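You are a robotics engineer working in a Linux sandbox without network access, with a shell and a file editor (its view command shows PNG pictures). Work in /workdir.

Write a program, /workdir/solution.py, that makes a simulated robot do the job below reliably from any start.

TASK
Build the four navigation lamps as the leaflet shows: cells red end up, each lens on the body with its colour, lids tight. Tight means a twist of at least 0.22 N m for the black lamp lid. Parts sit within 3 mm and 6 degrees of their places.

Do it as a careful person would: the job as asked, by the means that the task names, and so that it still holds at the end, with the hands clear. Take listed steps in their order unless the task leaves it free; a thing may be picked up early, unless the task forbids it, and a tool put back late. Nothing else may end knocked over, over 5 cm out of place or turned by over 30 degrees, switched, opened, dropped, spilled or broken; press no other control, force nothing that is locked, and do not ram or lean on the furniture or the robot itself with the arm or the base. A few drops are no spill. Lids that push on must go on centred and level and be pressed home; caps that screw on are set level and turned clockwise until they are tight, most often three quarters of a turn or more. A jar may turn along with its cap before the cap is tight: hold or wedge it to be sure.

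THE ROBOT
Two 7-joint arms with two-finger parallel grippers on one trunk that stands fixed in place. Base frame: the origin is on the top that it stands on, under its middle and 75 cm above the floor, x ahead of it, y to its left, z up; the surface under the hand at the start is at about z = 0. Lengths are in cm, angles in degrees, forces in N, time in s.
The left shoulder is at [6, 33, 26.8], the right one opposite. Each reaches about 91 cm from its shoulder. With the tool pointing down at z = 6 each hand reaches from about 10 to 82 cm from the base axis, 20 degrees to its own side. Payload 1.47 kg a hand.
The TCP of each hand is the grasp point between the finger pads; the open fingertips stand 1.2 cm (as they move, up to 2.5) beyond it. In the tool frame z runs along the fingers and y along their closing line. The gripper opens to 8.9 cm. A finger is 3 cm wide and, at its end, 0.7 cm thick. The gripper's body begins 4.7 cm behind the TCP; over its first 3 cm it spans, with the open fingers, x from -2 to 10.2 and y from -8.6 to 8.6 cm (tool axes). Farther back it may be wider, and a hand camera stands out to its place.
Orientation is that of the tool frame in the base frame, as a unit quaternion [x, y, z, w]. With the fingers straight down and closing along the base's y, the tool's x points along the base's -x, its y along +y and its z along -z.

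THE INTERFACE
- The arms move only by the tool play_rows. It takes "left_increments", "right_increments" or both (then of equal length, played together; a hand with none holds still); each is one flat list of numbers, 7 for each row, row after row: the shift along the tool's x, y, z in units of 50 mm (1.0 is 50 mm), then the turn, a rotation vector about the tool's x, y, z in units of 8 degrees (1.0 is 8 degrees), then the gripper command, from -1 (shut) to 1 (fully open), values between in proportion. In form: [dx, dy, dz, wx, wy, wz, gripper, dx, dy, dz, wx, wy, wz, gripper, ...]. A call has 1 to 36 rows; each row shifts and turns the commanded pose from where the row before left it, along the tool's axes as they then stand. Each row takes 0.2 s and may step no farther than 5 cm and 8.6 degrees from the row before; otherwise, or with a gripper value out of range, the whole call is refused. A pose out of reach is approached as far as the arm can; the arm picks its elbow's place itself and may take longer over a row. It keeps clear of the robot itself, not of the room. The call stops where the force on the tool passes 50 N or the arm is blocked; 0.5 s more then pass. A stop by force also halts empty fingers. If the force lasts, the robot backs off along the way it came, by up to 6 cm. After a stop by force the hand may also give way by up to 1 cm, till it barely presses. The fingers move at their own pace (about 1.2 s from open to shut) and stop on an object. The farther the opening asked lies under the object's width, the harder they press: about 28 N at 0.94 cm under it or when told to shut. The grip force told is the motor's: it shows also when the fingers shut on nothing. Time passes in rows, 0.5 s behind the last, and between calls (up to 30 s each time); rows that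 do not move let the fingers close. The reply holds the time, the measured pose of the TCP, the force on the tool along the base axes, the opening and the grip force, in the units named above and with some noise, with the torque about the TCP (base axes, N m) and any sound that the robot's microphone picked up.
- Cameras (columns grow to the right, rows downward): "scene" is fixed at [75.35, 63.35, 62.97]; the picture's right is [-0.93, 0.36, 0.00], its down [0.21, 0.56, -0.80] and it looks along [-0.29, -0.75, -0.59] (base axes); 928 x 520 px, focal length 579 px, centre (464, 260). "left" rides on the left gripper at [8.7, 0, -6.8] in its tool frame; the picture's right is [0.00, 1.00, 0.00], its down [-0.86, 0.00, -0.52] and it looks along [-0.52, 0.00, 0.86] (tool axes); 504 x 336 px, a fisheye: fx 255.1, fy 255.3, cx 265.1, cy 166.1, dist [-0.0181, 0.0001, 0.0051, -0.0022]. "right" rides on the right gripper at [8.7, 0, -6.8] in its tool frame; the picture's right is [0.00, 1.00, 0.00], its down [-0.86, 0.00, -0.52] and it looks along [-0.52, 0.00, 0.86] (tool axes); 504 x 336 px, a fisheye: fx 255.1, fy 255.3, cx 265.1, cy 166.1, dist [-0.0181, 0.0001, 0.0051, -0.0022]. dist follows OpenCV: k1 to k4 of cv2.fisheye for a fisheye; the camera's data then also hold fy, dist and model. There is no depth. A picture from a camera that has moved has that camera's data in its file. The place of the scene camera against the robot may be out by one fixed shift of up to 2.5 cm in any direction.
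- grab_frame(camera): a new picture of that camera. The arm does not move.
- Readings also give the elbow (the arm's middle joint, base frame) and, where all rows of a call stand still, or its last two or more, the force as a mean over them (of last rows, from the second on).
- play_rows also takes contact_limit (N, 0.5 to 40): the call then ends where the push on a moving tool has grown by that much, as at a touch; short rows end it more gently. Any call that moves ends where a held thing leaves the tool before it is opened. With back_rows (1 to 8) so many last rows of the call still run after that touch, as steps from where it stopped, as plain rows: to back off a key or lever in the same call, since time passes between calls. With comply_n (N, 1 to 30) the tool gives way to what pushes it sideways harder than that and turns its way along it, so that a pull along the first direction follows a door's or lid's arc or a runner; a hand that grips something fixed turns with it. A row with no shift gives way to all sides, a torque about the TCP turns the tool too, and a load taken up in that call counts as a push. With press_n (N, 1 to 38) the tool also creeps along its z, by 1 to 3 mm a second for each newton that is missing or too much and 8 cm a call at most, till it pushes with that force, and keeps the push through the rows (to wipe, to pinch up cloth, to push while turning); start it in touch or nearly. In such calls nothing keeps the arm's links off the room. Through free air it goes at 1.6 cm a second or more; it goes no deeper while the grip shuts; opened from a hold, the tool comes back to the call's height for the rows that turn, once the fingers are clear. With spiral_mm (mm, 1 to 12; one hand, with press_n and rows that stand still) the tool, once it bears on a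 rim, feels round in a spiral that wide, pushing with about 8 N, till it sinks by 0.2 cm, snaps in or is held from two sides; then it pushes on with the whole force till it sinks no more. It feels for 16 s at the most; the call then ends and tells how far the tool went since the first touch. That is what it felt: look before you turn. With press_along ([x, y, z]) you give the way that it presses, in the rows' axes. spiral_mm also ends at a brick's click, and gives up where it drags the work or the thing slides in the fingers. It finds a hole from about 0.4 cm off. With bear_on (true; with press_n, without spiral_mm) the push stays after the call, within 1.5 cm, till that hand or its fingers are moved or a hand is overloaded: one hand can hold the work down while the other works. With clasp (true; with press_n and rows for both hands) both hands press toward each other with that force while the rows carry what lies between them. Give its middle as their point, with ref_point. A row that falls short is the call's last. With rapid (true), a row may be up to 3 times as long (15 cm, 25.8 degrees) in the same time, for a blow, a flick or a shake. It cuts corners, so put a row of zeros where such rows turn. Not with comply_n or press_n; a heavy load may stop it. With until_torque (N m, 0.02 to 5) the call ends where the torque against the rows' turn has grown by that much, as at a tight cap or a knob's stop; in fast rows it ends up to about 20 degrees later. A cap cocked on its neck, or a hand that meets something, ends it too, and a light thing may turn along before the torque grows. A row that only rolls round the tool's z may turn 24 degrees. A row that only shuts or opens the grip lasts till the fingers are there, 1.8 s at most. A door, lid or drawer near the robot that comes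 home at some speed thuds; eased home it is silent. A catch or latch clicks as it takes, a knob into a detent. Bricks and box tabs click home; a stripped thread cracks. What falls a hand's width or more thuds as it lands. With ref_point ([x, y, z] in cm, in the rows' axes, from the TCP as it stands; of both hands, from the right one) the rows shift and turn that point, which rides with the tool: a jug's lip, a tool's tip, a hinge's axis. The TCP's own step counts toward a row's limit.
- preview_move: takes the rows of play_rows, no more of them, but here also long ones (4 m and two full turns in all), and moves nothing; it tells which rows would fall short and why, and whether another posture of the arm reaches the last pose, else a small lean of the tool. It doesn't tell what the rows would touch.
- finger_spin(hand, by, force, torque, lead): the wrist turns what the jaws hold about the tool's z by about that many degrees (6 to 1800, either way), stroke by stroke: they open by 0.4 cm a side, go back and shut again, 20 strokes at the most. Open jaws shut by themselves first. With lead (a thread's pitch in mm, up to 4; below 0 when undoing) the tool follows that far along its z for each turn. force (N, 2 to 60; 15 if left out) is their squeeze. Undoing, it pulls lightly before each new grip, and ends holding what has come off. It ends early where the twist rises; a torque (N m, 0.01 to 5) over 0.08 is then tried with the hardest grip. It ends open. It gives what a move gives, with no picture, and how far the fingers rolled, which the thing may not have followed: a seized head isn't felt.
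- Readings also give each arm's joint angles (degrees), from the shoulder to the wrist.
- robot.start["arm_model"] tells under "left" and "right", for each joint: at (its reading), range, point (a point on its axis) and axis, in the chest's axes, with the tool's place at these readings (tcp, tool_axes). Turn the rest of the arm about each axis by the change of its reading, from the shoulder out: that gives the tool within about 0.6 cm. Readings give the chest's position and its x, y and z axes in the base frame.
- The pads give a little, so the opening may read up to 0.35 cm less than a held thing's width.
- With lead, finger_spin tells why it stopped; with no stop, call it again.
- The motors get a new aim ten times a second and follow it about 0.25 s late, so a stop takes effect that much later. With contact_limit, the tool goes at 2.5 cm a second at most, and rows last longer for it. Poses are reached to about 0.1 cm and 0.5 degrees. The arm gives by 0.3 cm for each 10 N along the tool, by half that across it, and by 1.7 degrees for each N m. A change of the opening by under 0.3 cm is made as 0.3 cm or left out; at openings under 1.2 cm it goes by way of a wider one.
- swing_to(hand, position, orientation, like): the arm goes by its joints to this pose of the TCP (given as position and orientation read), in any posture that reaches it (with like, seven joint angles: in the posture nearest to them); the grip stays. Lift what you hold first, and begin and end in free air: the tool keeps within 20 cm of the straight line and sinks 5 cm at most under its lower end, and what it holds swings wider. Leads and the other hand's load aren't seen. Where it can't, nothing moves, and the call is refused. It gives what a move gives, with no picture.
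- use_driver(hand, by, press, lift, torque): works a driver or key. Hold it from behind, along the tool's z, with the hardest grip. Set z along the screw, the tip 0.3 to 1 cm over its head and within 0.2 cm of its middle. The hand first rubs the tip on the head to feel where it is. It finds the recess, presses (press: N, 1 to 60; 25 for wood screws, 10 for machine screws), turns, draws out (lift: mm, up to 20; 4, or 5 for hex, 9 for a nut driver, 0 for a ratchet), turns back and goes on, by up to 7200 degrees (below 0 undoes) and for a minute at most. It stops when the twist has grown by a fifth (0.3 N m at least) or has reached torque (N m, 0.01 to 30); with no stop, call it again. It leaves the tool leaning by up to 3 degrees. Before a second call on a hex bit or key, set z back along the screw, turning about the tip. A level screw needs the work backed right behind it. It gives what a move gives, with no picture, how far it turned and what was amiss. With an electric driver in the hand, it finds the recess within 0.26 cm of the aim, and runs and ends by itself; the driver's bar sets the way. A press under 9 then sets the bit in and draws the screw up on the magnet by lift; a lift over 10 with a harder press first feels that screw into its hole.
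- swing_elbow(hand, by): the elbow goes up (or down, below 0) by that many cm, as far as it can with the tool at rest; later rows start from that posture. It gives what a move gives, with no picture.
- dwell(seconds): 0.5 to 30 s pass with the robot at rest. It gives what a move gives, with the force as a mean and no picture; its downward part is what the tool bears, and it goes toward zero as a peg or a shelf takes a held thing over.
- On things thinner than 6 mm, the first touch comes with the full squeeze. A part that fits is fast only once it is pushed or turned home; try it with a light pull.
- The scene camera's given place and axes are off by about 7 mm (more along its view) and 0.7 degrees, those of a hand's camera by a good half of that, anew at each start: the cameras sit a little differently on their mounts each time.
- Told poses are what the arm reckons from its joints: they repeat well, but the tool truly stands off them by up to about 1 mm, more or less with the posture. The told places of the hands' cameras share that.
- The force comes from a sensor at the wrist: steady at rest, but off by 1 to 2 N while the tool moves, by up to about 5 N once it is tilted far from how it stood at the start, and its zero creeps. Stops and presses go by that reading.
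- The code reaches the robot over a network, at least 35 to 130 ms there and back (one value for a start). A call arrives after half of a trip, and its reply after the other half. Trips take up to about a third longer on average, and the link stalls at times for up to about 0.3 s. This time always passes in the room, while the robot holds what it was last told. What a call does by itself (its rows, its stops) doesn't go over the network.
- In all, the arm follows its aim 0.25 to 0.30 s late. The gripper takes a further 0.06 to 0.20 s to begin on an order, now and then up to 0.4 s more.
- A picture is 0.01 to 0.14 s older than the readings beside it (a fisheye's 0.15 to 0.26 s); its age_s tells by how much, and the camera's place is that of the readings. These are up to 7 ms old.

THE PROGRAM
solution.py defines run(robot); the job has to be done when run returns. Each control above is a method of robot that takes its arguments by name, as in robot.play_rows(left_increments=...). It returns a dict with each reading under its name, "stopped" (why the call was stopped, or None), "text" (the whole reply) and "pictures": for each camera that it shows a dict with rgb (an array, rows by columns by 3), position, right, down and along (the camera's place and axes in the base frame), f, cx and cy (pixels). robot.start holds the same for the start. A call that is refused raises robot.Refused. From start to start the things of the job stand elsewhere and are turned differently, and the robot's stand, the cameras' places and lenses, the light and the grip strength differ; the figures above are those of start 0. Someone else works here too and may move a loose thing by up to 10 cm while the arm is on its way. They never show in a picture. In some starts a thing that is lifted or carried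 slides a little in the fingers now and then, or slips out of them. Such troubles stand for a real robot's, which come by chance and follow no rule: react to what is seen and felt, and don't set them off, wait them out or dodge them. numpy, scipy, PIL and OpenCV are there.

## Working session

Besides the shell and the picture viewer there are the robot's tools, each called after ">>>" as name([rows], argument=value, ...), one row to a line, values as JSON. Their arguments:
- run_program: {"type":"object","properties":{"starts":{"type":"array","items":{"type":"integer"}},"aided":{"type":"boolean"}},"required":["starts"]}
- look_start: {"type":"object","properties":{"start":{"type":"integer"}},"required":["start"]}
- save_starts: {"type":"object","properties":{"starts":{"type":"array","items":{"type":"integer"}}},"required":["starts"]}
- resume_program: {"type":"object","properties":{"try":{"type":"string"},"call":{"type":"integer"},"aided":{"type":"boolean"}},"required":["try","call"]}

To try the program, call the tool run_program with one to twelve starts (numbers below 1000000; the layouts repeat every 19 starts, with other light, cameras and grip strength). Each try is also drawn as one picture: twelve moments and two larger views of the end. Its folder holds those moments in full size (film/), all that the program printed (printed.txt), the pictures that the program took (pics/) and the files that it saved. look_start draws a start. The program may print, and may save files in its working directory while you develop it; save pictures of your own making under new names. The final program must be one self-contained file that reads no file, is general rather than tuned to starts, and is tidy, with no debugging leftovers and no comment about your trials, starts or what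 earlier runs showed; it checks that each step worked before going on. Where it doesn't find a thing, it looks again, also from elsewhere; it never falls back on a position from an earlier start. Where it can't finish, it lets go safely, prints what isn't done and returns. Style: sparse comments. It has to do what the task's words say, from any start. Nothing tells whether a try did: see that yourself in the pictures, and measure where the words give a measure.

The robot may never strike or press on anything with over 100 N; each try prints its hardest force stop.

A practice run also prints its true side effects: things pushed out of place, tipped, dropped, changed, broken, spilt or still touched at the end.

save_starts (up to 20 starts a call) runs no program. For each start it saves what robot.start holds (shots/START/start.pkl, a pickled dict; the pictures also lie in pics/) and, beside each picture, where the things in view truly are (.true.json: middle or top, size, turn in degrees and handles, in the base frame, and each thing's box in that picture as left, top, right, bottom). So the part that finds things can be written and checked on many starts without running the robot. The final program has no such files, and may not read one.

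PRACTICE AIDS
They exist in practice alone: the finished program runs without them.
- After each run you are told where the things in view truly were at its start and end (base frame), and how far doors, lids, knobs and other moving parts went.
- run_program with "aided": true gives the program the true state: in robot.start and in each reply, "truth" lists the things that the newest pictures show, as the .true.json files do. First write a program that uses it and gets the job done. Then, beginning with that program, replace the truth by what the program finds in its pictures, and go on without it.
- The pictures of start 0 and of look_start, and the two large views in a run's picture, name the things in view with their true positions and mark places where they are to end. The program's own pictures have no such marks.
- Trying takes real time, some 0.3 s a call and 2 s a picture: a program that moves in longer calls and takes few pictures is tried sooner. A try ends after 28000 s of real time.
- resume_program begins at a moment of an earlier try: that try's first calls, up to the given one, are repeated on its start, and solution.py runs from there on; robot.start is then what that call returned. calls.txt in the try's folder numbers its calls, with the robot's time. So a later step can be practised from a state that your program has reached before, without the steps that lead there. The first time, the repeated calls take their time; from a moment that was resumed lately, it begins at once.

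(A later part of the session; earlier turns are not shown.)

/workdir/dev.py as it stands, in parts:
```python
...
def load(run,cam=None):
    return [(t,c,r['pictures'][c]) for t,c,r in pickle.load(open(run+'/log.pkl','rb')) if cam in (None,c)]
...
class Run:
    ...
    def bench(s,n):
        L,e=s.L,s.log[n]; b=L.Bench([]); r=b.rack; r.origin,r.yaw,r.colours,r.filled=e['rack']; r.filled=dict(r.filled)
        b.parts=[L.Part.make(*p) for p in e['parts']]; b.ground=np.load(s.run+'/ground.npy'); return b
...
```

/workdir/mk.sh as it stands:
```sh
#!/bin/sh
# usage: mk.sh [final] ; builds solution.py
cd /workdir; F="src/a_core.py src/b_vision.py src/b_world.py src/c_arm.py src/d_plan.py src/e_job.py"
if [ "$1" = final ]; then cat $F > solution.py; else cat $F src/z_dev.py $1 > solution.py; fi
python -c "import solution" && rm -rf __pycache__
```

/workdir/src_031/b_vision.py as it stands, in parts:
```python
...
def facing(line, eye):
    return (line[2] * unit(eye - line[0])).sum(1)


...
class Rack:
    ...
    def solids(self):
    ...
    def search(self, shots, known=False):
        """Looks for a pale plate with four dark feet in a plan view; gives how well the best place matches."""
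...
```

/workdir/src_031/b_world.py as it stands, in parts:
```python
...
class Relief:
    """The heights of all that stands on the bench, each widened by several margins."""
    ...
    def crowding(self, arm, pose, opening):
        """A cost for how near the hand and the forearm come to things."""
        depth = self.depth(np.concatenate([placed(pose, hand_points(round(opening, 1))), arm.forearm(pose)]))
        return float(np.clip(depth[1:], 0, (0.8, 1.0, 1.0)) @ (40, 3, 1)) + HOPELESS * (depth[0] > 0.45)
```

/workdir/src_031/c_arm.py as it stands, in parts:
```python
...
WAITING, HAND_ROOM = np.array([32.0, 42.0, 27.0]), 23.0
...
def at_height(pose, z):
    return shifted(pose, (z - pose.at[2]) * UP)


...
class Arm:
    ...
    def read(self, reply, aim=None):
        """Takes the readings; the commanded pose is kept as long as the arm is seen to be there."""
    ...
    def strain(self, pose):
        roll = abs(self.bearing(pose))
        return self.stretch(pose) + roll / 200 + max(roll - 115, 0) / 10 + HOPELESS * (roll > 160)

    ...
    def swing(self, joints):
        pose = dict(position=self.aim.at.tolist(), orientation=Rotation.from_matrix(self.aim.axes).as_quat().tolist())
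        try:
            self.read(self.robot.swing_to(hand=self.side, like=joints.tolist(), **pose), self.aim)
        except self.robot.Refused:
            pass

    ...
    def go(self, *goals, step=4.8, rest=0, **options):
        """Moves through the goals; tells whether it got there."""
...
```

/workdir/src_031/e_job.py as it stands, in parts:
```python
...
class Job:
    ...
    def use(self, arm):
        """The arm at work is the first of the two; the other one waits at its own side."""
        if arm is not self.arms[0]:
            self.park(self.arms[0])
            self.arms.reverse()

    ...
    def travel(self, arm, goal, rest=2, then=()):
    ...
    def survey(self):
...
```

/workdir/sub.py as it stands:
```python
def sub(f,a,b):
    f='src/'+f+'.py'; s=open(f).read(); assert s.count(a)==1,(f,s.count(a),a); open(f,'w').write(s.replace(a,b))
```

```bash
cd /workdir && python leaf2.py 032_start24 031_ 028_; cat > /tmp/j1.py <<'E'
import re,sys,glob,numpy as np
for run in [r for a in sys.argv[1:] for r in sorted(glob.glob('runs/%s*'%a))]:
    L=[]
    for i,l in enumerate(open(run+'/notes.txt'),1):
        m=re.search(r'#(\d+) ([lr]) t(\d+) P\[([^]]*)\] y(\S+) l(\S+).*J \[([^]]*)\]',l)
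        if m: L.append((m[2],int(m[3]),np.array(eval('['+m[4]+']')),np.array(eval('['+m[7]+']')),i,m[6]))
    o=[]
    for s in 'lr':
        J=np.array([x[3] for x in L if x[0]==s]); o.append('%s j1 %d..%d'%(s,J[:,0].min(),J[:,0].max()))
    print(run,*o)
E
python /tmp/j1.py 032_ 031_
```

```text
032_start24 L5 56s:0.7 118s:0.2 191s:0.2 304s:0.7 476s:0.6 666s:40.8 862s:1.0 1066s:3.8 1318s:26.0 1637s:12.2 1921s:2.5
031_start250 L3 still
031_start251 L4 still
031_start252 L5 46s:0.7 75s:91.8 115s:0.2 164s:0.2 208s:0.8 295s:0.7 369s:0.8 520s:1.3 729s:0.2 818s:0.7 911s:0.7
031_start253 L6 still
031_start254 L7 still
031_start255 L8 still
031_start256 L9 still
031_start257 L10 still
031_start258 L11 still
031_start259 L12 still
031_start260 L13 still
031_start261 L14 still
028_start233 L5 still
028_start234 L6 still
028_start235 L7 still
028_start236 L8 still
028_start237 L9 still
028_start238 L10 still
028_start239 L11 still
028_start243 L15 29s:0.5 73s:0.5 98s:0.7 155s:0.5 195s:0.7 277s:0.5 350s:0.7 488s:1.3 627s:0.7 818s:45.2 901s:4.9
runs/032_start20 l j1 -35..72 r j1 -5..81
runs/032_start200 l j1 -7..98 r j1 -4..110
runs/032_start21 l j1 -2..63 r j1 -7..64
runs/032_start212 l j1 -4..154 r j1 -8..81
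runs/032_start23 l j1 -2..71 r j1 -10..128
runs/032_start24 l j1 -101..119 r j1 -5..147
runs/032_start26 l j1 -4..171 r j1 -14..103
runs/032_start27 l j1 -1..71 r j1 -5..82
runs/032_start29 l j1 -2..83 r j1 -4..108
runs/032_start33 l j1 -4..61 r j1 -4..79
runs/032_start35 l j1 -3..60 r j1 -9..105
runs/032_start36 l j1 -2..63 r j1 -11..93
runs/031_start250 l j1 -2..71 r j1 -6..78
runs/031_start251 l j1 -1..72 r j1 -8..74
runs/031_start252 l j1 0..70 r j1 -5..81
runs/031_start253 l j1 -4..71 r j1 -2..83
runs/031_start254 l j1 2..59 r j1 -7..70
runs/031_start255 l j1 -4..61 r j1 -8..76
runs/031_start256 l j1 0..69 r j1 -4..76
runs/031_start257 l j1 -6..71 r j1 -4..69
runs/031_start258 l j1 -4..61 r j1 -5..79
runs/031_start259 l j1 0..62 r j1 -8..74
runs/031_start260 l j1 -2..71 r j1 -4..80
runs/031_start261 l j1 2..69 r j1 -3..59
```

```bash
cd /workdir && python - <<'E'
import re,numpy as np
L=open('runs/032_start24/notes.txt').read().split('\n')
idx=[]
for i,l in enumerate(L):
    m=re.search(r'#(\d+) ([lr]) t(\d+) P\[([^]]*)\] y(\S+) l(\S+).*J \[([^]]*)\]',l)
    if m and m[2]=='l':
        J=eval('['+m[7]+']')
        if J[0]<-12: idx.append(i)
print(idx)
for i in range(idx[0]-12,idx[0]+6): print(i,re.sub(r'err \[[^]]*\]','',L[i].strip())[:200])
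E
grep -c . runs/031_start252/notes.txt; cat runs/031_start252/printed.txt | tail -5
```

```text
[1201, 1202, 1208, 1214, 1215, 1223, 1225, 1227, 1229, 1231, 1233, 1234, 1239, 1240, 1241, 1243, 1245, 1247, 1249, 1251, 1252, 1254, 1259, 1265, 1271, 1272, 1280, 1282, 1284, 1286, 1288, 1289, 1294, 1295, 1296, 1298, 1300, 1302, 1304, 1306, 1307, 1309, 1313, 1315, 1317, 1319, 1321, 1322, 1328, 1329, 1332, 1334, 1336, 1338, 1340, 1342, 1344]
1189 fits check_hold (red lens[48.02, 54.06, 4.81]/[0.002, -0.0, 1.0] 0.91) best (red lens[48.02, 54.06, 4.81]/[0.002, -0.0, 1.0] 0.91) n 1 held red lens[-0.91, -0.05, 1.64]/[0.818, -0.001, -0.576] filled 
1190 #636 l t1075 P[47.29, 53.59, 4.0] y-150 l55  w 5.18 F [1.3 0.2 1.3] J [62, 58, -69, 149, 165, 39, -108] stopped in row 13 (left hand): the force on the tool changed by as much as was asked; the comman
1191 #637 l t1076 P[47.29, 53.59, 4.0] y-150 l55  w 6.40 F [1.1 0.  0.7] J [62, 58, -69, 149, 165, 39, -108]  ['hardest press of base, trunk or arm so far: 35 N']
1192 #638 l t1078 P[47.22, 53.59, 7.93] y-150 l55  w 6.40 F [0.8 0.2 0.6] J [67, 53, -77, 150, 158, 36, -106]  ['hardest press of base, trunk or arm so far: 35 N']
1193 >take ((left red lens[47.97, 54.04, 2.31]/[0.002, -0.0, 1.0] P[47.97, 54.04, 4.44] y-150 l0 6.96 0))
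1194 #640 l t1079 P[47.23, 53.63, 16.73] y-150 l55  w 6.91 F [1.  0.  0.7] J [82, 42, -98, 150, 138, 24, -100]  ['hardest press of base, trunk or arm so far: 35 N']
1195 SWING [  63.2    39.88  -77.29  149.06  163.54   31.56 -124.06]
1196 #641 l t1080 P[47.3, 53.6, 16.74] y-150 l55  w 6.91 F [0.8 0.  0.7] J [84, 33, -101, 148, 145, 18, -114]  ['hardest press of base, trunk or arm so far: 35 N']
1197 #642 l t1084 P[47.92, 54.06, 15.09] y-80 l0  w 6.91 F [0.3 0.2 0.5] J [119, -44, -122, 86, 141, -70, -77]  ['hardest press of base, trunk or arm so far: 35 N']
1198 #643 shot185
1199 #644 l t1085 P[47.94, 54.09, 20.64] y-80 l0  w 6.91 F [0.7 0.  0.3] J [119, -43, -118, 80, 142, -78, -78]  ['hardest press of base, trunk or arm so far: 35 N']
1200 SWING [   2.98   41.54  -49.48   85.56  212.98  -68.27 -131.68]
1201 #645 l t1089 P[47.93, 54.08, 20.56] y-80 l0  w 6.91 F [ 0.5 -0.1  0.1] J [-35, 31, 14, 78, 172, -71, -100]  ['hardest press of base, trunk or arm so far: 35 N']
1202 #646 l t1092 P[47.98, 54.03, 9.95] y-150 l0  w 6.91 F [0.8 0.1 0.3] J [-55, 44, 46, 89, 144, -62, -149]  ['hardest press of base, trunk or arm so far: 35 N']
1203 #647 shot186
1204 >refine (red lens[47.97, 54.04, 2.31]/[0.002, -0.0, 1.0] (shot185 shot186))
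1205 fit red lens[47.93, 54.03, 2.32]/[-0.0, 0.004, 1.0] 0.86
1206 fit red lens[47.93, 54.04, 2.32]/[0.0, 0.0, 1.0] 0.84
971
All four lamps are built.
filled 20 {'take': 20, 'search_near': 0, 'search_all': 0, 'find_rack': 0, 'lose': 0, 'set_down': 0, 'push_home': 21} slid 0 left 0 swings 20 cpu 27
```

```bash
cd /workdir && for r in runs/028_* runs/031_* runs/032_*; do echo -n "$r: "; grep -n -o -m1 "hardest press[^']*" $r/notes.txt | tr '\n' ' '; grep -o "hardest press[^']*" $r/notes.txt | tail -1 | tr '\n' ' '; python - $r <<'E'
import re,sys
J=[eval('['+m+']') for m in re.findall(r' J \[([^]]*)\]',open(sys.argv[1]+'/notes.txt').read())]
print('j6 min',min(j[5] for j in J),'n<0',sum(j[5]<0 for j in J))
E
done
```

```text
runs/028_start233: j6 min 21 n<0 0
runs/028_start234: j6 min 26 n<0 0
runs/028_start235: j6 min 25 n<0 0
runs/028_start236: j6 min 24 n<0 0
runs/028_start237: j6 min 21 n<0 0
runs/028_start238: j6 min -66 n<0 15
runs/028_start239: j6 min 22 n<0 0
runs/028_start243: j6 min 23 n<0 0
runs/031_start250: j6 min 23 n<0 0
runs/031_start251: j6 min 25 n<0 0
runs/031_start252: j6 min 26 n<0 0
runs/031_start253: j6 min 26 n<0 0
runs/031_start254: j6 min 25 n<0 0
runs/031_start255: j6 min 26 n<0 0
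runs/031_start256: j6 min 20 n<0 0
runs/031_start257: j6 min -67 n<0 16
runs/031_start258: j6 min 22 n<0 0
runs/031_start259: j6 min 26 n<0 0
runs/031_start260: j6 min 23 n<0 0
runs/031_start261: j6 min 21 n<0 0
runs/032_start20: j6 min 2 n<0 0
runs/032_start200: j6 min -67 n<0 23
runs/032_start21: j6 min 22 n<0 0
runs/032_start212: j6 min -67 n<0 14
runs/032_start23: j6 min -29 n<0 13
runs/032_start24: 876:hardest press of base, trunk or arm so far: 35 N hardest press of base, trunk or arm so far: 54 N j6 min -95 n<0 64
runs/032_start26: j6 min -71 n<0 6
runs/032_start27: j6 min 15 n<0 0
runs/032_start29: j6 min -71 n<0 16
runs/032_start33: j6 min 11 n<0 0
runs/032_start35: j6 min 21 n<0 0
runs/032_start36: j6 min 19 n<0 0
```

```bash
cd /workdir && python - <<'E'
import re,numpy as np
L=open('runs/032_start24/notes.txt').read().split('\n')
def show(a,b):
    for i in range(a,b):
        l=L[i].strip()
        if l.startswith(('fit','rack','parts')) or 'shot' in l[:12]: continue
        l=re.sub(r'err \[[^]]*\]','',l); l=re.sub(r"\['hardest press of base, trunk or arm so far: ",'HP',l)
        print(i,l[:190])
show(855,880)
k=next(i for i,l in enumerate(L) if '54 N' in l); print('...'); show(k-14,k+4)
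E
echo; python - <<'E'
import re
L=open('/workdir/runs/031_start257/notes.txt').read().split('\n')
idx=[i for i,l in enumerate(L) if (m:=re.search(r' J \[([^]]*)\]',l)) and eval('['+m[1]+']')[5]<0]
for i in range(idx[0]-6,idx[0]+2): print(i,re.sub(r'err \[[^]]*\]','',L[i].strip())[:170])
for i in range(idx[-1]-1,idx[-1]+5): print(i,re.sub(r'err \[[^]]*\]','',L[i].strip())[:170])
E
```

```text
857 <line_up 165
858 >work_in (left (ring 3 0) 165)
859 >push_home (left P[63.2, 11.93, 9.88] y165 l0)
860 #469 l t804 P[63.12, 11.83, 14.48] y165 l0  w 3.78 F [0.4 0.3 0.2] J [19, 31, 1, 87, 0, 61, 5]
861 #470 l t808 P[63.26, 11.96, 9.82] y165 l0  w 3.78 F [0.2 0.3 1.9] J [19, 34, 1, 90, 0, 54, 5]
862 <work_in True
863 #471 l t809 P[63.22, 11.96, 9.74] y165 l0  w 5.09 F [0.5 0.2 0.3] J [19, 34, 1, 90, 0, 54, 5]
864 #472 l t810 P[63.19, 11.96, 13.73] y165 l0  w 5.09 F [ 0.6 -0.2 -0.2] J [19, 31, 1, 88, 0, 59, 5]
865 >confirm (left (ring 3 0) ring[63.31, 11.99, 7.56]/[0.002, 0.004, 1.0])
869 >fill ((ring 2 0))
870 #474 l t812 P[63.2, 11.97, 16.57] y165 l0  w 5.09 F [ 0.4  0.2 -0.1] J [19, 30, 1, 86, 0, 63, 5]
871 SWING [ 31.98  32.55 -15.02  88.36   9.39  60.31  -0.29]
872 #475 l t813 P[63.29, 12.04, 16.61] y165 l0  w 5.09 F [ 0.4  0.1 -0.4] J [28, 30, -11, 85, 6, 64, 1]
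873 #476 l t815 P[31.91, 42.01, 26.96] y-161 l0  w 5.09 F [0.7 0.9 0.6] J [10, -45, -22, 144, -15, 78, 16]
874 >take ((right ring[42.77, -23.93, 1.47]/[0.008, 0.0, 1.0] P[42.78, -23.92, 3.53] y-165 l0 5.58 0))
875 #478 r t817 P[41.47, -25.74, 16.56] y130 l0  w 5.60 F [0.4 0.  0.2] J [70, 75, -105, 122, -110, -94, 175]  ['the right upper arm leant on something, up to 35 N', 'hardest press of base, trun
877 #480 r t818 P[41.47, -25.75, 16.59] y130 l0  w 5.60 F [ 0.3 -0.2  0.2] J [70, 75, -105, 122, -110, -94, 175]  ['the right upper arm leant on something, up to 34 N', 'hardest press of base, t
878 SWING [  73.27   60.21  -98.87  120.36 -119.81  -81.96  182.91]
879 #481 r t819 P[41.51, -25.64, 16.77] y130 l0  w 5.60 F [ 0.4 -0.1  0.2] J [70, 75, -105, 121, -110, -94, 175]  ['the right upper arm leant on something, up to 31 N', 'hardest press of base, t
...
1314 SWING [ -48.27   32.82   65.13  107.    146.04  -62.36 -205.63]
1315 #709 l t1169 P[45.85, 33.98, 16.66] y124 l0  w 6.91 F [0.8 0.  0.5] J [-60, -16, 57, 137, 17, 53, -70]  HP35 N']
1316 SWING [ -33.42   23.8    41.93  105.32  161.19  -57.85 -219.55]
1317 #710 l t1169 P[45.85, 33.99, 16.66] y124 l0  w 6.91 F [0.8 0.  0.3] J [-60, -16, 57, 137, 17, 53, -70]  HP35 N']
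1318 SWING [ -14.31   19.94   16.53  104.64  173.07  -56.27 -230.67]
1319 #711 l t1170 P[45.85, 33.99, 16.65] y124 l0  w 6.91 F [0.9 0.2 0.3] J [-60, -16, 57, 137, 17, 53, -70]  HP35 N']
1320 SWING [   6.11   19.52   -9.38  104.56  183.55  -56.09 -240.51]
1321 #712 l t1172 P[45.89, 33.99, 16.58] y124 l0  w 6.91 F [ 1.  -0.2  0. ] J [-100, -84, 68, 130, 71, 101, -109]  ['the left upper arm leant on something, up to 38 N', 'hardest press of base, tr
1322 #713 l t1176 P[46.0, 34.05, 10.81] y180 l0  w 6.91 F [ 0.7 -0.2  0.6] J [-100, -93, 74, 133, 81, 102, -55]  HP38 N']
1324 >refine (red lens[45.97, 34.03, 3.2]/[0.001, -0.002, 1.0] (shot193 shot194))
1327 <refine red lens[45.87, 34.02, 3.13]/[-0.0, 0.0, 1.0]
1328 #715 l t1180 P[46.05, 33.97, 6.0] y-180 l1  w 6.91 F [0.9 0.3 0.1] J [-98, -91, 83, 136, 86, 95, -54] stopped in row 14 (left hand): the arm was blocked (upper arm on something outside); the
1329 #716 l t1181 P[45.95, 34.07, 10.84] y-180 l0  w 6.91 F [0.9 0.3 0.5] J [-99, -89, 76, 134, 79, 99, -54]  ['the left forearm leant on something, up to 8 N', 'hardest press of base, trunk or a
1330 <take False
1331 >take ((left red lens[45.87, 34.02, 3.13]/[-0.0, 0.0, 1.0] P[45.87, 34.02, 5.27] y-90 l0 6.96 0))

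353 #187 shot60
354 rack [55.44  7.48  0.06] 90.10 0.82
355 >fill ((cell 1 -1))
356 >take ((right cell[68.51, -16.11, 0.76]/[0.998, -0.059, -0.017] P[68.55, -16.11, 3.0] y177 l51 3.16 0))
357 #189 r t324 P[68.64, -16.0, 15.11] y-120 l0  w 3.16 F [-0.3  0.  -0.3] J [20, 39, -7, 73, 5, 67, -47]
358 #190 shot61
359 #191 r t328 P[68.66, -16.08, 7.2] y177 l51  w 3.16 F [-0.4  0.  -0.3] J [55, 46, -39, 121, 7, -22, 32]
360 #192 shot62
421 #223 r t378 P[53.62, -33.99, 4.09] y180 l56  w 2.68 F [-0.4  0.4 -0.4] J [1, 37, -3, 153, -2, -67, 1]
422 #224 r t379 P[53.62, -33.99, 8.07] y180 l56  w 2.68 F [-0.4  0.3 -0.5] J [1, 27, -3, 157, -3, -60, 1]
423 >take ((right cell[56.01, -34.03, 2.44]/[0.003, 0.004, 1.0] P[56.02, -34.02, 6.43] y180 l0 3.16 0))
424 #226 r t383 P[55.98, -34.03, 15.11] y-110 l0  w 3.20 F [-0.3  0.1 -0.4] J [43, 15, -47, 117, 14, 53, -81]
425 #227 shot69
426 #228 r t387 P[55.95, -34.06, 10.82] y180 l0  w 3.20 F [-0.3  0.1 -0.4] J [50, 24, -55, 118, 26, 49, -19]
```

```bash
cd /workdir && python - <<'E'
import re
L=open('/workdir/runs/032_start24/notes.txt').read().split('\n')
idx=[i for i,l in enumerate(L[:900]) if re.search(r'#\d+ r t',l) or 'SWING' in l or '>take' in l or '>set_down' in l]
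k=idx.index(875)
last=[i for i in idx if i<875 and re.search(r'#\d+ r t',L[i])][-1]
k0=idx.index(last)
for i in idx[k0-40:k0+1]+idx[k:k+16]: print(i,re.sub(r'(err|F) \[[^]]*\]','',L[i].strip())[:130])
E
python - <<'E'
import pickle
s=pickle.load(open('/workdir/shots/0/start.pkl','rb'))
for side in ('left','right'): print(s['arm_model'][side])
E
```

```text
555 #305 r t520 P[53.17, 1.48, 18.96] y-177 l0  w 1.41  J [27, 24, 10, 91, -4, 64, 36]
564 #307 r t524 P[53.15, 1.38, 12.31] y-177 l0  w 1.41  J [28, 28, 9, 97, -5, 55, 36]
565 #308 r t528 P[53.11, 1.46, 8.29] y-177 l0  w 1.41  J [28, 31, 9, 99, -6, 50, 37] stopped in row 13 (right hand): the force on the 
567 #309 r t529 P[53.11, 1.46, 8.29] y-177 l0  w 2.59  J [28, 31, 9, 99, -6, 50, 37]
568 #310 r t531 P[53.08, 1.4, 12.3] y-177 l0  w 2.59  J [28, 28, 9, 97, -5, 55, 36]
573 >take ((right cell[68.43, -18.45, 0.63]/[0.697, -0.715, -0.056] P[68.52, -18.54, 2.87] y134 l49 3.16 0))
574 #313 r t534 P[68.42, -18.57, 15.13] y-172 l0  w 3.14  J [9, 37, 5, 76, -3, 65, 6]
576 #315 r t538 P[68.53, -18.62, 7.04] y134 l49  w 3.14  J [46, 42, -28, 100, -51, 36, 114]
581 #317 r t541 P[68.34, -18.4, 2.9] y135 l54  w 3.14  J [50, 49, -31, 99, -56, 35, 124]
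586 #319 r t542 P[68.34, -18.4, 2.89] y135 l54  w 1.41  J [50, 49, -31, 99, -56, 35, 124]
587 #320 r t544 P[68.44, -18.47, 5.4] y135 l54  w 1.41  J [50, 46, -31, 100, -56, 36, 122]
591 >set_down (right (cell 0 -1))
592 #322 r t549 P[54.74, -10.03, 15.71] y-155 l20  w 0.00  J [26, 6, -1, 128, -1, 24, 1] stopped in row 19 (right hand): the held thin
593 #323 r t550 P[54.73, -10.02, 15.69] y-155 l20  w 0.00  J [26, 6, -1, 128, -1, 24, 1]
595 #324 r t554 P[54.9, -12.01, 22.03] y95 l0  w 8.80  J [31, 12, -9, 103, 2, 64, 106]
597 #326 r t558 P[56.55, -9.15, 22.02] y-155 l0  w 8.80  J [22, 17, 3, 95, -1, 66, 0]
599 #328 r t562 P[53.3, -8.55, 21.96] y-45 l0  w 8.80  J [12, 12, 16, 103, -4, 64, -104]
602 >take ((right cell[46.0, -14.24, 1.52]/[0.968, 0.251, 0.019] P[45.96, -14.26, 3.76] y-165 l53 3.16 0))
603 #331 r t567 P[45.94, -14.22, 15.14] y-104 l0  w 3.17  J [12, 0, 12, 129, 0, 49, -50]
605 #333 r t568 P[45.94, -14.13, 16.64] y-104 l0  w 3.17  J [12, 0, 12, 128, 0, 52, -51]
606 SWING [ 29.76   0.39  -4.48 129.9   -0.15  49.8  -50.82]
607 #334 r t569 P[46.05, -14.23, 16.62] y-104 l0  w 3.17  J [12, 0, 12, 128, 0, 52, -51]
608 SWING [ 55.2    0.45 -29.95 129.9    0.11  49.8  -51.02]
609 #335 r t571 P[46.04, -14.22, 16.62] y-104 l0  w 3.17  J [12, 0, 12, 128, 0, 52, -51]
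610 SWING [ 80.62   0.69 -55.43 129.89   0.56  49.8  -51.36]
611 #336 r t573 P[46.01, -14.25, 16.62] y-104 l0  w 3.17  J [73, -1, -48, 128, -1, 52, -50]
612 #337 r t577 P[45.94, -14.2, 8.08] y-165 l53  w 3.17  J [60, 2, -32, 150, -157, 26, 169]
617 #339 r t580 P[45.89, -14.19, 3.84] y-165 l54  w 3.17  J [41, 11, -11, 150, -161, 36, 175]
622 #341 r t582 P[45.89, -14.18, 3.85] y-165 l54  w 1.41  J [41, 11, -11, 150, -161, 36, 175]
623 #342 r t583 P[45.93, -14.26, 6.35] y-165 l54  w 1.41  J [40, 5, -12, 151, -159, 31, 171]
627 >set_down (right (cell 0 -1))
628 #344 r t586 P[45.92, -14.23, 17.14] y-165 l54  w 1.41  J [34, -13, -11, 150, -141, 14, 145]
629 SWING [  32.04    5.65   -3.68  151.4  -159.02   32.    170.36]
630 #345 r t587 P[45.9, -14.22, 17.12] y-165 l54  w 1.41  J [30, -13, -7, 150, -142, 13, 147]
631 SWING [   6.38    5.97   21.29  151.7  -157.93   32.94  167.02]
632 #346 r t588 P[45.89, -14.24, 17.09] y-165 l54  w 1.41  J [17, -13, 6, 149, -146, 11, 153]
633 #347 r t593 P[41.99, -1.95, 5.41] y-90 l52  w 1.41  J [145, -59, -123, 114, -163, -20, 77]
638 #349 r t596 P[41.97, -1.97, 2.97] y-90 l52  w 1.41  J [147, -62, -127, 114, -156, -18, 66] stopped in row 13 (right hand): the for
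639 #350 r t598 P[41.97, -1.98, 2.97] y-90 l52  w 2.59  J [147, -62, -127, 114, -156, -18, 66]
640 #351 r t599 P[41.98, -1.94, 7.0] y-90 l52  w 2.59  J [146, -55, -125, 116, -153, -21, 68]
643 #354 r t604 P[32.05, -41.96, 27.13] y161 l0  w 2.59  J [96, 18, -128, 120, -165, -71, 160]
875 #478 r t817 P[41.47, -25.74, 16.56] y130 l0  w 5.60  J [70, 75, -105, 122, -110, -94, 175]  ['the right upper arm leant on somethi
877 #480 r t818 P[41.47, -25.75, 16.59] y130 l0  w 5.60  J [70, 75, -105, 122, -110, -94, 175]  ['the right upper arm leant on somethi
878 SWING [  73.27   60.21  -98.87  120.36 -119.81  -81.96  182.91]
879 #481 r t819 P[41.51, -25.64, 16.77] y130 l0  w 5.60  J [70, 75, -105, 121, -110, -94, 175]  ['the right upper arm leant on somethi
880 SWING [  73.86   39.64  -86.99  117.25 -136.18  -67.21  198.  ]
881 #482 r t820 P[41.51, -25.63, 16.77] y130 l0  w 5.60  J [70, 75, -105, 121, -110, -94, 175]  ['the right upper arm leant on somethi
882 SWING [  66.72   23.99  -69.41  114.66 -153.57  -58.91  215.17]
883 #483 r t821 P[41.51, -25.64, 16.78] y130 l0  w 5.60  J [70, 75, -105, 121, -110, -94, 175]  ['the right upper arm leant on somethi
884 SWING [  50.01   15.52  -45.52  113.47 -166.69  -55.87  228.42]
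885 #484 r t822 P[41.52, -25.64, 16.78] y130 l0  w 5.60  J [70, 75, -105, 121, -110, -94, 175]  ['the right upper arm leant on somethi
886 SWING [  28.5    12.27  -19.52  113.12 -175.09  -55.03  236.96]
887 #485 r t826 P[41.44, -25.73, 16.65] y130 l0  w 5.60  J [84, -43, -65, 141, -43, 67, 97]  ['the right upper arm leant on something,
888 #486 r t829 P[42.79, -23.97, 8.09] y-165 l0  w 5.60  J [103, -54, -86, 141, -62, 65, 43]  ['hardest press of base, trunk or arm so
894 #488 r t832 P[42.75, -23.93, 3.68] y-165 l0  w 5.60  J [107, -53, -95, 141, -69, 58, 46]  ['hardest press of base, trunk or arm so
{'at': [59.52, -19.3, -20.83, 122.57, -6.96, 75.64, -138.53], 'range': [[-175.0, 175.0], [-116.0, 118.0], [-175.0, 175.0], [-3.0, 181.0], [-175.0, 175.0], [-95.0, 178.0], [-175.0, 175.0]], 'point': [[6.0, 33.0, 0.0], [6.0, 33.0, 0.0], [1.09, 41.35, 27.66], [5.04, 38.3, 29.28], [31.95, 15.76, 28.25], [31.95, 15.76, 28.25], [37.64, 10.72, 18.55]], 'axis': [[0.0, 0.0, -1.0], [0.8618, 0.5072, 0.0], [0.1677, -0.2849, -0.9438], [0.6353, 0.7633, -0.1176], [-0.7256, 0.642, 0.2477], [0.6627, 0.7489, -0.0002], [-0.0001, 0.0003, 1.0]], 'slides': [False, False, False, False, False, False, False], 'tcp': [37.64, 10.71, 3.57], 'tool_axes': [[-1.0, 0.0006, -0.0001], [0.0006, 1.0, -0.0003], [0.0001, -0.0003, -1.0]]}
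{'at': [75.06, -42.12, -40.89, 120.97, -26.09, 93.02, -139.19], 'range': [[-175.0, 175.0], [-116.0, 118.0], [-175.0, 175.0], [-3.0, 181.0], [-175.0, 175.0], [-95.0, 178.0], [-175.0, 175.0]], 'point': [[6.0, -33.0, 0.0], [6.0, -33.0, 0.0], [0.93, -51.99, 21.74], [5.01, -50.03, 24.4], [32.83, -30.47, 33.17], [32.83, -30.47, 33.17], [38.58, -25.5, 23.47]], 'axis': [[0.0, 0.0, 1.0], [-0.9662, 0.2578, 0.0], [-0.1729, -0.648, 0.7417], [-0.6052, 0.664, 0.439], [0.7553, 0.6533, 0.053], [-0.6542, 0.7563, -0.0002], [0.0004, 0.0001, -1.0]], 'slides': [False, False, False, False, False, False, False], 'tcp': [38.59, -25.5, 8.49], 'tool_axes': [[-1.0, -0.0008, -0.0004], [-0.0008, 1.0, 0.0001], [0.0004, 0.0001, -1.0]]}
```

```bash
cd /workdir && python - <<'E'
from sub import sub
sub('c_arm','''WAITING, HAND_ROOM = np.array([32.0, 42.0, 27.0]), 23.0
''','''WAITING, HAND_ROOM = np.array([32.0, 42.0, 27.0]), 23.0
# A roomy place for the left hand, and the joint angles that either arm has there in its usual posture.
HOME, HOME_JOINTS = np.array([54.0, 28.0, 26.0]), np.array([25.0, 12.0, -20.0, 100.0, 0.0, 70.0, 0.0])
''')
sub('c_arm','''    def swing(self, joints):
        pose = dict(position=self.aim.at.tolist(), orientation=Rotation.from_matrix(self.aim.axes).as_quat().tolist())
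        try:
            self.read(self.robot.swing_to(hand=self.side, like=joints.tolist(), **pose), self.aim)
        except self.robot.Refused:
            pass
''','''    def swing(self, pose, joints):
        aim = dict(position=pose.at.tolist(), orientation=Rotation.from_matrix(pose.axes).as_quat().tolist())
        try:
            self.read(self.robot.swing_to(hand=self.side, like=joints.tolist(), **aim), pose)
        except self.robot.Refused:
            pass

    def untwist(self):
        """Brings the wrist back if it has flipped over while the tool leant far."""
        if abs(self.joints[4]) > 100:
            self.go(at_height(self.aim, max(self.aim.at[2], HOME[2] - 4)))
            self.swing(self.facing(HOME * (1, self.sign, 1)), HOME_JOINTS)
''')
sub('e_job','''    def travel(self, arm, goal, rest=2, then=()):
''','''    def travel(self, arm, goal, rest=2, then=()):
        if not arm.held:
            arm.untwist()
''')
sub('e_job','arm.swing(joints)','arm.swing(arm.aim, joints)')
E
cat > src/x_twist.py <<'E'

def build(self):
    rng = np.random.default_rng(int(self.robot.start['right_position'][0] * 100))
    self.survey()
    for arm in list(self.arms):
        self.use(arm)
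        for k in range(7):
            while True:
                at = np.array([rng.uniform(42, 62), arm.sign * rng.uniform(0, 45), 16.0])
                pose = arm.facing(at, rng.uniform(-40, 40), rng.choice([52, 60]))
                if arm.strain(pose) < 3 and Relief(self.bench, self.bench.solids()).crowding(arm, pose, 3.0) < 1: break
            self.travel(arm, arm.facing(at, rng.uniform(-80, 80)))
            a = arm.joints.round()
            self.travel(arm, pose)
            b = arm.joints.round()
            self.travel(arm, arm.facing(at + (0, 0, 0), rng.uniform(-80, 80)))
            print(arm.side[0], at.round(), b[4:6], '->', arm.joints.round().astype(int).tolist())
Job.build = build
E
./mk.sh src/x_twist.py
python - <<'E'
import re,glob
for r in sorted(glob.glob('/workdir/runs/0[23]*_start*/notes.txt')):
    J=[eval('['+m+']') for m in re.findall(r' J \[([^]]*)\]',open(r).read())]
    if J and len(J[0])==7:
        n=sum(abs(j[4])>100 for j in J)
        if n: print(r.split('/')[3],n,end='; ')
E
```

```text
022_start1 26; 022_start102 8; 022_start14 8; 022_start17 12; 022_start4 8; 023_start19 8; 023_start24 4; 023_start25 6; 023_start28 10; 023_start35 4; 027_start218 1; 029_start27 4; 030_start20 2; 030_start200 8; 030_start206 5; 030_start212 3; 030_start214 2; 030_start23 95; 030_start26 91; 030_start30 2; 030_start32 10; 030_start35 7; 032_start200 4; 032_start21 8; 032_start212 22; 032_start23 4; 032_start24 74; 032_start26 8; 032_start27 12; 032_start29 11; 032_start33 21; 032_start35 8; 
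```

>>> run_program(starts=[24,29,32,20])

```text
start 24: the program ran to its end; ended at 324 s after 159 calls; force stops 0; side effects: none; picture: runs/033_start24/film.png
truly, at the start (base frame, cm): lamp rack middle [57.6, 7.2, 5.5], turned -177.0 degrees; blue cell middle [69.7, -17.6, 2.5], turned -164.0 degrees; blue cell middle [60.0, -21.5, 3.4], turned 90.0 degrees; blue cell middle [66.6, -18.8, 2.5], turned -79.0 degrees; blue cell middle [60.0, -11.5, 3.4], turned 90.0 degrees; blue cell middle [55.0, -26.5, 3.4], turned 90.0 degrees; blue cell middle [55.0, -21.5, 3.4], turned 90.0 degrees; blue cell middle [55.0, -16.5, 3.4], turned 90.0 degrees; blue cell middle [55.0, -11.5, 3.4], turned 90.0 degrees; white led ring middle [49.2, -24.0, 1.6], turned 90.0 degrees; white led ring middle [49.2, -10.8, 1.6], turned 141.0 degrees; white led ring middle [42.7, -24.0, 1.6], turned 90.0 degrees; white led ring middle [33.8, -25.8, 0.7], turned 80.0 degrees; yellow lens middle [51.5, 35.0, 3.2], turned 90.0 degrees; white lens middle [40.1, 24.2, 3.2], turned 77.0 degrees; red lens middle [20.8, 35.5, 2.3], turned -58.0 degrees
truly, at the end (base frame, cm): lamp rack middle [57.6, 7.2, 5.5], turned -177.0 degrees; blue cell middle [69.7, -17.6, 2.5], turned -164.0 degrees; blue cell middle [60.0, -21.5, 3.4], turned 90.0 degrees; blue cell middle [66.6, -18.8, 2.5], turned -79.0 degrees; blue cell middle [60.0, -11.5, 3.4], turned 90.0 degrees; blue cell middle [55.0, -26.5, 3.4], turned 90.0 degrees; blue cell middle [55.0, -21.5, 3.4], turned 90.0 degrees; blue cell middle [55.0, -16.5, 3.4], turned 90.0 degrees; blue cell middle [55.0, -11.5, 3.4], turned 90.0 degrees; white led ring middle [49.2, -24.0, 1.6], turned 90.0 degrees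; white led ring middle [49.2, -10.8, 1.6], turned 141.0 degrees; white led ring middle [42.7, -24.0, 1.6], turned 90.0 degrees; white led ring middle [33.8, -25.8, 0.7], turned 80.0 degrees; yellow lens middle [51.5, 35.0, 3.2], turned 90.0 degrees; white lens middle [40.1, 24.2, 3.2], turned 77.0 degrees; red lens middle [20.8, 35.5, 2.3], turned -58.0 degrees
l [44. 44. 16.] [-1. -8.] -> [-8, -8, -8, 138, -1, 50, -68]
l [55. 12. 16.] [117.  33.] -> [8, 17, 16, 108, -6, 56, -69]
l [62. 34. 16.] [-98.  37.] -> [7, 20, -9, 102, 3, 58, 19]
l [51. 21. 16.] [117.  35.] -> [16, 4, 0, 124, 0, 52, -62]
l [56. 36. 16.] [-144.   24.] -> [18, 12, -23, 115, 6, 54, -4]
l [62. 16. 16.] [-108.   15.] -> [35, 26, -22, 95, 11, 60, 20]
l [54. 42. 16.] [-129.   16.] -> [19, 9, -30, 120, 6, 53, -19]
r [55. -6. 16.] [-104.   23.] -> [39, 21, -12, 102, 5, 58, 58]
r [ 47. -39.  16.] [-42. -38.] -> [43, -8, -50, 134, -8, 51, 58]
r [ 55. -13.  16.] [141.  25.] -> [40, 15, -19, 110, 6, 55, -12]
r [ 55. -15.  16.] [ 11. -48.] -> [-42, 36, 73, 109, -38, 65, -53]
r [ 58. -32.  16.] [  2. -46.] -> [64, 35, -74, 110, 38, 64, 19]
r [ 58. -35.  16.] [ 28. -43.] -> [51, 26, -61, 110, 26, 60, -40]
r [ 44. -17.  16.] [99. 21.] -> [21, -6, 2, 135, 0, 50, -66]
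Not fitted: 8 x cell, 4 x ring, 4 x lens, 4 x lid
filled 0 {'take': 0, 'search_near': 0, 'search_all': 0, 'find_rack': 0, 'lose': 0, 'set_down': 0, 'push_home': 0} slid 0 left 0 swings 42 cpu 16

start 29: the program ran to its end; ended at 285 s after 137 calls; force stops 0; side effects: none; picture: runs/033_start29/film.png
truly, at the start (base frame, cm): lamp rack middle [56.0, 7.5, 5.5], turned 90.0 degrees; blue cell middle [60.0, -26.5, 3.4], turned 90.0 degrees; blue cell middle [69.1, -20.7, 2.5], turned -170.0 degrees; blue cell middle [68.6, -16.0, 0.7], turned 88.0 degrees; blue cell middle [60.0, -11.5, 3.4], turned 90.0 degrees; blue cell middle [55.0, -26.5, 3.4], turned 90.0 degrees; blue cell middle [55.0, -21.5, 3.4], turned 90.0 degrees; blue cell middle [55.0, -16.5, 3.4], turned 90.0 degrees; blue cell middle [57.6, -7.8, 3.4], turned 33.0 degrees; white led ring middle [49.2, -24.0, 1.6], turned 90.0 degrees; white led ring middle [48.4, -12.3, 1.6], turned -175.0 degrees; white led ring middle [30.7, -24.2, 0.7], turned 114.0 degrees; white led ring middle [34.1, -18.0, 0.7], turned 89.0 degrees; yellow lens middle [51.5, 35.0, 3.2], turned 90.0 degrees; white lens middle [43.0, 26.2, 3.2], turned 90.0 degrees; red lens middle [43.0, 35.0, 3.2], turned 90.0 degrees
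truly, at the end (base frame, cm): lamp rack middle [56.0, 7.5, 5.5], turned 90.0 degrees; blue cell middle [60.0, -26.5, 3.4], turned 90.0 degrees; blue cell middle [69.1, -20.7, 2.5], turned -170.0 degrees; blue cell middle [68.6, -16.0, 0.7], turned 88.0 degrees; blue cell middle [60.0, -11.5, 3.4], turned 90.0 degrees; blue cell middle [55.0, -26.5, 3.4], turned 90.0 degrees; blue cell middle [55.0, -21.5, 3.4], turned 90.0 degrees; blue cell middle [55.0, -16.5, 3.4], turned 90.0 degrees; blue cell middle [57.6, -7.8, 3.4], turned 33.0 degrees; white led ring middle [49.2, -24.0, 1.6], turned 90.0 degrees; white led ring middle [48.4, -12.3, 1.6], turned -175.0 degrees; white led ring middle [30.7, -24.2, 0.7], turned 114.0 degrees; white led ring middle [34.1, -18.0, 0.7], turned 89.0 degrees; yellow lens middle [51.5, 35.0, 3.2], turned 90.0 degrees; white lens middle [43.0, 26.2, 3.2], turned 90.0 degrees; red lens middle [43.0, 35.0, 3.2], turned 90.0 degrees
l [45. 38. 16.] [34.  2.] -> [5, -10, -12, 140, -3, 50, -28]
l [55.  7. 16.] [88. 34.] -> [32, 20, -4, 103, 2, 57, -17]
l [61. 41. 16.] [136.  15.] -> [22, 23, -35, 103, 15, 59, -53]
l [57. 17. 16.] [-95.  30.] -> [23, 16, -6, 108, 2, 56, -26]
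l [57. 23. 16.] [107.  24.] -> [6, 14, 6, 111, -2, 55, -45]
l [61. 26. 16.] [100.  45.] -> [31, 23, -28, 102, 12, 59, -5]
l [61. 20. 16.] [112.  36.] -> [18, 22, -6, 100, 3, 58, 33]
r [ 51. -44.  16.] [-24. -37.] -> [4, 4, -19, 125, 2, 52, -42]
r [ 60. -14.  16.] [-98.  33.] -> [31, 24, -14, 98, 6, 59, 74]
r [ 47. -42.  16.] [53. -6.] -> [-9, -4, -3, 134, 0, 50, 50]
r [ 62. -11.  16.] [ -9. -27.] -> [27, 28, -7, 91, 4, 62, 69]
r [43. -9. 16.] [94. 30.] -> [24, -2, 8, 131, 0, 51, 7]
r [ 59. -21.  16.] [-130.   11.] -> [29, 19, -18, 105, 7, 57, 21]
r [ 54. -33.  16.] [-130.   31.] -> [18, 8, -19, 120, 3, 53, 38]
Not fitted: 8 x cell, 4 x ring, 4 x lens, 4 x lid
filled 0 {'take': 0, 'search_near': 0, 'search_all': 0, 'find_rack': 0, 'lose': 0, 'set_down': 0, 'push_home': 0} slid 0 left 0 swings 25 cpu 23

start 32: the program ran to its end; ended at 303 s after 142 calls; force stops 0; side effects: none; picture: runs/033_start32/film.png
truly, at the start (base frame, cm): lamp rack middle [51.7, -3.3, 5.5], turned 93.0 degrees; blue cell middle [55.0, -36.5, 3.4], turned 90.0 degrees; blue cell middle [64.1, -30.0, 0.7], turned 91.0 degrees; blue cell middle [55.0, -26.5, 3.4], turned 90.0 degrees; blue cell middle [55.0, -21.5, 3.4], turned 90.0 degrees; blue cell middle [50.0, -36.5, 3.4], turned 90.0 degrees; blue cell middle [50.0, -31.5, 3.4], turned 90.0 degrees; blue cell middle [50.0, -26.5, 3.4], turned 90.0 degrees; blue cell middle [50.0, -21.5, 3.4], turned 90.0 degrees; white led ring middle [44.2, -34.0, 1.6], turned 90.0 degrees; white led ring middle [45.2, -22.1, 1.6], turned -67.0 degrees; white led ring middle [27.1, -35.0, 0.7], turned 104.0 degrees; white led ring middle [37.6, -21.1, 1.6], turned -33.0 degrees; yellow lens middle [46.5, 25.0, 3.2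], turned 90.0 degrees; white lens middle [38.0, 16.2, 3.2], turned 90.0 degrees; red lens middle [38.0, 25.0, 3.2], turned 90.0 degrees
truly, at the end (base frame, cm): lamp rack middle [51.7, -3.3, 5.5], turned 93.0 degrees; blue cell middle [55.0, -36.5, 3.4], turned 90.0 degrees; blue cell middle [64.1, -30.0, 0.7], turned 91.0 degrees; blue cell middle [55.0, -26.5, 3.4], turned 90.0 degrees; blue cell middle [55.0, -21.5, 3.4], turned 90.0 degrees; blue cell middle [50.0, -36.5, 3.4], turned 90.0 degrees; blue cell middle [50.0, -31.5, 3.4], turned 90.0 degrees; blue cell middle [50.0, -26.5, 3.4], turned 90.0 degrees; blue cell middle [50.0, -21.5, 3.4], turned 90.0 degrees; white led ring middle [44.2, -34.0, 1.6], turned 90.0 degrees; white led ring middle [45.2, -22.1, 1.6], turned -67.0 degrees; white led ring middle [27.1, -35.0, 0.7], turned 104.0 degrees; white led ring middle [37.6, -21.1, 1.6], turned -33.0 degrees; yellow lens middle [46.5, 25.0, 3.2], turned 90.0 degrees; white lens middle [38.0, 16.2, 3.2], turned 90.0 degrees; red lens middle [38.0, 25.0, 3.2], turned 90.0 degrees
l [50. 37. 16.] [ 18. -31.] -> [42, 0, -47, 129, 0, 51, -74]
l [60. 18. 16.] [-111.   16.] -> [33, 21, -20, 103, 8, 58, -52]
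l [44.  6. 16.] [115.  19.] -> [40, 4, -5, 124, 1, 52, 71]
l [56. 33. 16.] [146.  24.] -> [18, 10, -19, 116, 4, 54, 4]
l [59. 34. 16.] [-128.   13.] -> [34, 18, -39, 110, 14, 56, -78]
l [57. 15. 16.] [ -5. -31.] -> [34, 18, -16, 107, 6, 56, 11]
l [46. 45. 16.] [-110.   29.] -> [12, -5, -28, 134, -3, 51, 71]
r [ 53. -29.  16.] [110.  20.] -> [24, 5, -19, 123, 2, 52, -16]
r [ 60. -32.  16.] [-125.   24.] -> [21, 19, -22, 106, 8, 57, -19]
r [ 53. -40.  16.] [ -8. -53.] -> [44, 9, -54, 122, 9, 53, -27]
r [ 53. -14.  16.] [-107.   36.] -> [45, 13, -25, 114, 7, 55, 56]
r [ 57. -42.  16.] [ -6. -49.] -> [22, 15, -34, 112, 10, 55, 2]
r [ 55. -20.  16.] [136.  12.] -> [29, 12, -16, 114, 4, 54, 24]
r [ 57. -13.  16.] [-121.   29.] -> [38, 20, -19, 104, 8, 57, -5]
Not fitted: 8 x cell, 4 x ring, 4 x lens, 4 x lid
filled 0 {'take': 0, 'search_near': 0, 'search_all': 0, 'find_rack': 0, 'lose': 0, 'set_down': 0, 'push_home': 0} slid 0 left 0 swings 28 cpu 24

start 20: the program ran to its end; ended at 313 s after 146 calls; force stops 0; side effects: none; picture: runs/033_start20/film.png
truly, at the start (base frame, cm): lamp rack middle [58.2, 2.8, 5.5], turned 94.0 degrees; blue cell middle [60.0, -31.5, 3.4], turned 90.0 degrees; blue cell middle [60.0, -26.5, 3.4], turned 90.0 degrees; blue cell middle [60.0, -21.5, 3.4], turned 90.0 degrees; blue cell middle [62.9, -13.2, 3.4], turned -131.0 degrees; blue cell middle [55.0, -31.5, 3.4], turned 90.0 degrees; blue cell middle [55.0, -26.5, 3.4], turned 90.0 degrees; blue cell middle [55.0, -21.5, 3.4], turned 90.0 degrees; blue cell middle [49.0, -13.0, 3.4], turned 95.0 degrees; white led ring middle [49.2, -29.0, 1.6], turned 90.0 degrees; white led ring middle [49.2, -19.0, 1.6], turned 90.0 degrees; white led ring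 middle [34.6, -24.7, 0.7], turned -30.0 degrees; white led ring middle [42.7, -19.0, 1.6], turned 90.0 degrees; yellow lens middle [51.5, 30.0, 3.2], turned 90.0 degrees; white lens middle [41.0, 21.3, 3.2], turned -6.0 degrees; red lens middle [34.4, 28.9, 2.3], turned -98.0 degrees
truly, at the end (base frame, cm): lamp rack middle [58.2, 2.8, 5.5], turned 94.0 degrees; blue cell middle [60.0, -31.5, 3.4], turned 90.0 degrees; blue cell middle [60.0, -26.5, 3.4], turned 90.0 degrees; blue cell middle [60.0, -21.5, 3.4], turned 90.0 degrees; blue cell middle [62.9, -13.2, 3.4], turned -131.0 degrees; blue cell middle [55.0, -31.5, 3.4], turned 90.0 degrees; blue cell middle [55.0, -26.5, 3.4], turned 90.0 degrees; blue cell middle [55.0, -21.5, 3.4], turned 90.0 degrees; blue cell middle [49.0, -13.0, 3.4], turned 95.0 degrees; white led ring middle [49.2, -29.0, 1.6], turned 90.0 degrees; white led ring middle [49.2, -19.0, 1.6], turned 90.0 degrees; white led ring middle [34.6, -24.7, 0.7], turned -30.0 degrees; white led ring middle [42.7, -19.0, 1.6], turned 90.0 degrees; yellow lens middle [51.5, 30.0, 3.2], turned 90.0 degrees; white lens middle [41.0, 21.3, 3.2], turned -6.0 degrees; red lens middle [34.4, 28.9, 2.3], turned -98.0 degrees
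l [50. 39. 16.] [101.  12.] -> [22, 0, -30, 129, 0, 51, -49]
l [59. 26. 16.] [125.  30.] -> [8, 17, 0, 107, 0, 56, -72]
l [53. 15. 16.] [103.  42.] -> [15, 11, 7, 115, -1, 54, -50]
l [57.  1. 16.] [105.  32.] -> [28, 28, 6, 90, -3, 61, 25]
l [48. 34. 16.] [  2. -35.] -> [12, -5, -12, 134, -1, 51, -62]
l [54. 14. 16.] [-96.  30.] -> [20, 13, 2, 112, 0, 55, -73]
l [56. 15. 16.] [152.  21.] -> [32, 16, -14, 109, 5, 56, 48]
r [ 54. -12.  16.] [-42. -41.] -> [84, 34, -71, 109, 37, 64, 26]
r [ 57. -28.  16.] [-146.   24.] -> [14, 11, -9, 115, 2, 54, 47]
r [ 51. -42.  16.] [-96.  32.] -> [-1, 2, -11, 127, 0, 51, 32]
r [ 49. -42.  16.] [ 32. -43.] -> [82, -33, -87, 127, -38, 62, -11]
r [ 58. -44.  16.] [133.  30.] -> [33, 22, -49, 108, 20, 58, 55]
r [ 58. -13.  16.] [89. 36.] -> [45, 23, -28, 101, 12, 59, 51]
r [ 57. -21.  16.] [-16. -50.] -> [36, 15, -24, 111, 7, 56, 39]
Not fitted: 8 x cell, 4 x ring, 4 x lens, 4 x lid
filled 0 {'take': 0, 'search_near': 0, 'search_all': 0, 'find_rack': 0, 'lose': 0, 'set_down': 0, 'push_home': 0} slid 0 left 0 swings 36 cpu 16
```

```bash
cd /workdir && ./mk.sh final && awk 'length>120{print FILENAME":"FNR": "length}' src/[a-e]_*.py | tr '\n' ';'; echo; grep -h REFUSED runs/0[23]*/notes.txt | cut -c1-110 | sed 's/^ *//' | sort | uniq -c | sort -rn | head; python -m pyflakes solution.py 2>&1 | head; python - <<'E'
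import re,ast
s=open('/workdir/solution.py').read(); t=ast.parse(s)
names=[n.name for n in ast.walk(t) if isinstance(n,(ast.FunctionDef,ast.ClassDef))]+[x.id for n in t.body if isinstance(n,ast.Assign) for tt in n.targets for x in ast.walk(tt) if isinstance(x,ast.Name)]
print([n for n in names if len(re.findall(r'\b'+n+r'\b',s))<2])
attrs={n.attr for n in ast.walk(t) if isinstance(n,ast.Attribute) and isinstance(n.ctx,ast.Store)}
loads={n.attr for n in ast.walk(t) if isinstance(n,ast.Attribute) and isinstance(n.ctx,ast.Load)}
print(attrs-loads)
for k in 'rgb value pale red blue table green yellow white black wood led cell'.split(): print(k,len(re.findall('"'+k+'"',s)),end='; ')
E
```

```text
src/b_vision.py:105: 123;src/b_vision.py:153: 127;src/b_vision.py:397: 121;src/b_vision.py:411: 125;src/b_world.py:100: 124;src/b_world.py:115: 122;src/b_world.py:168: 124;src/c_arm.py:144: 129;src/d_plan.py:132: 130;src/d_plan.py:148: 127;src/d_plan.py:171: 129;src/e_job.py:50: 134;src/e_job.py:180: 121;src/e_job.py:250: 124;src/e_job.py:331: 126;src/e_job.py:397: 121;src/e_job.py:408: 121;
      1 REFUSED swing_to it found no way there; nothing moved
python3.13: No module named pyflakes
['run', 'on_level']
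{'force'}
rgb 3; value 4; pale 1; red 4; blue 5; table 2; green 1; yellow 1; white 3; black 2; wood 1; led 2; cell 22; 
```

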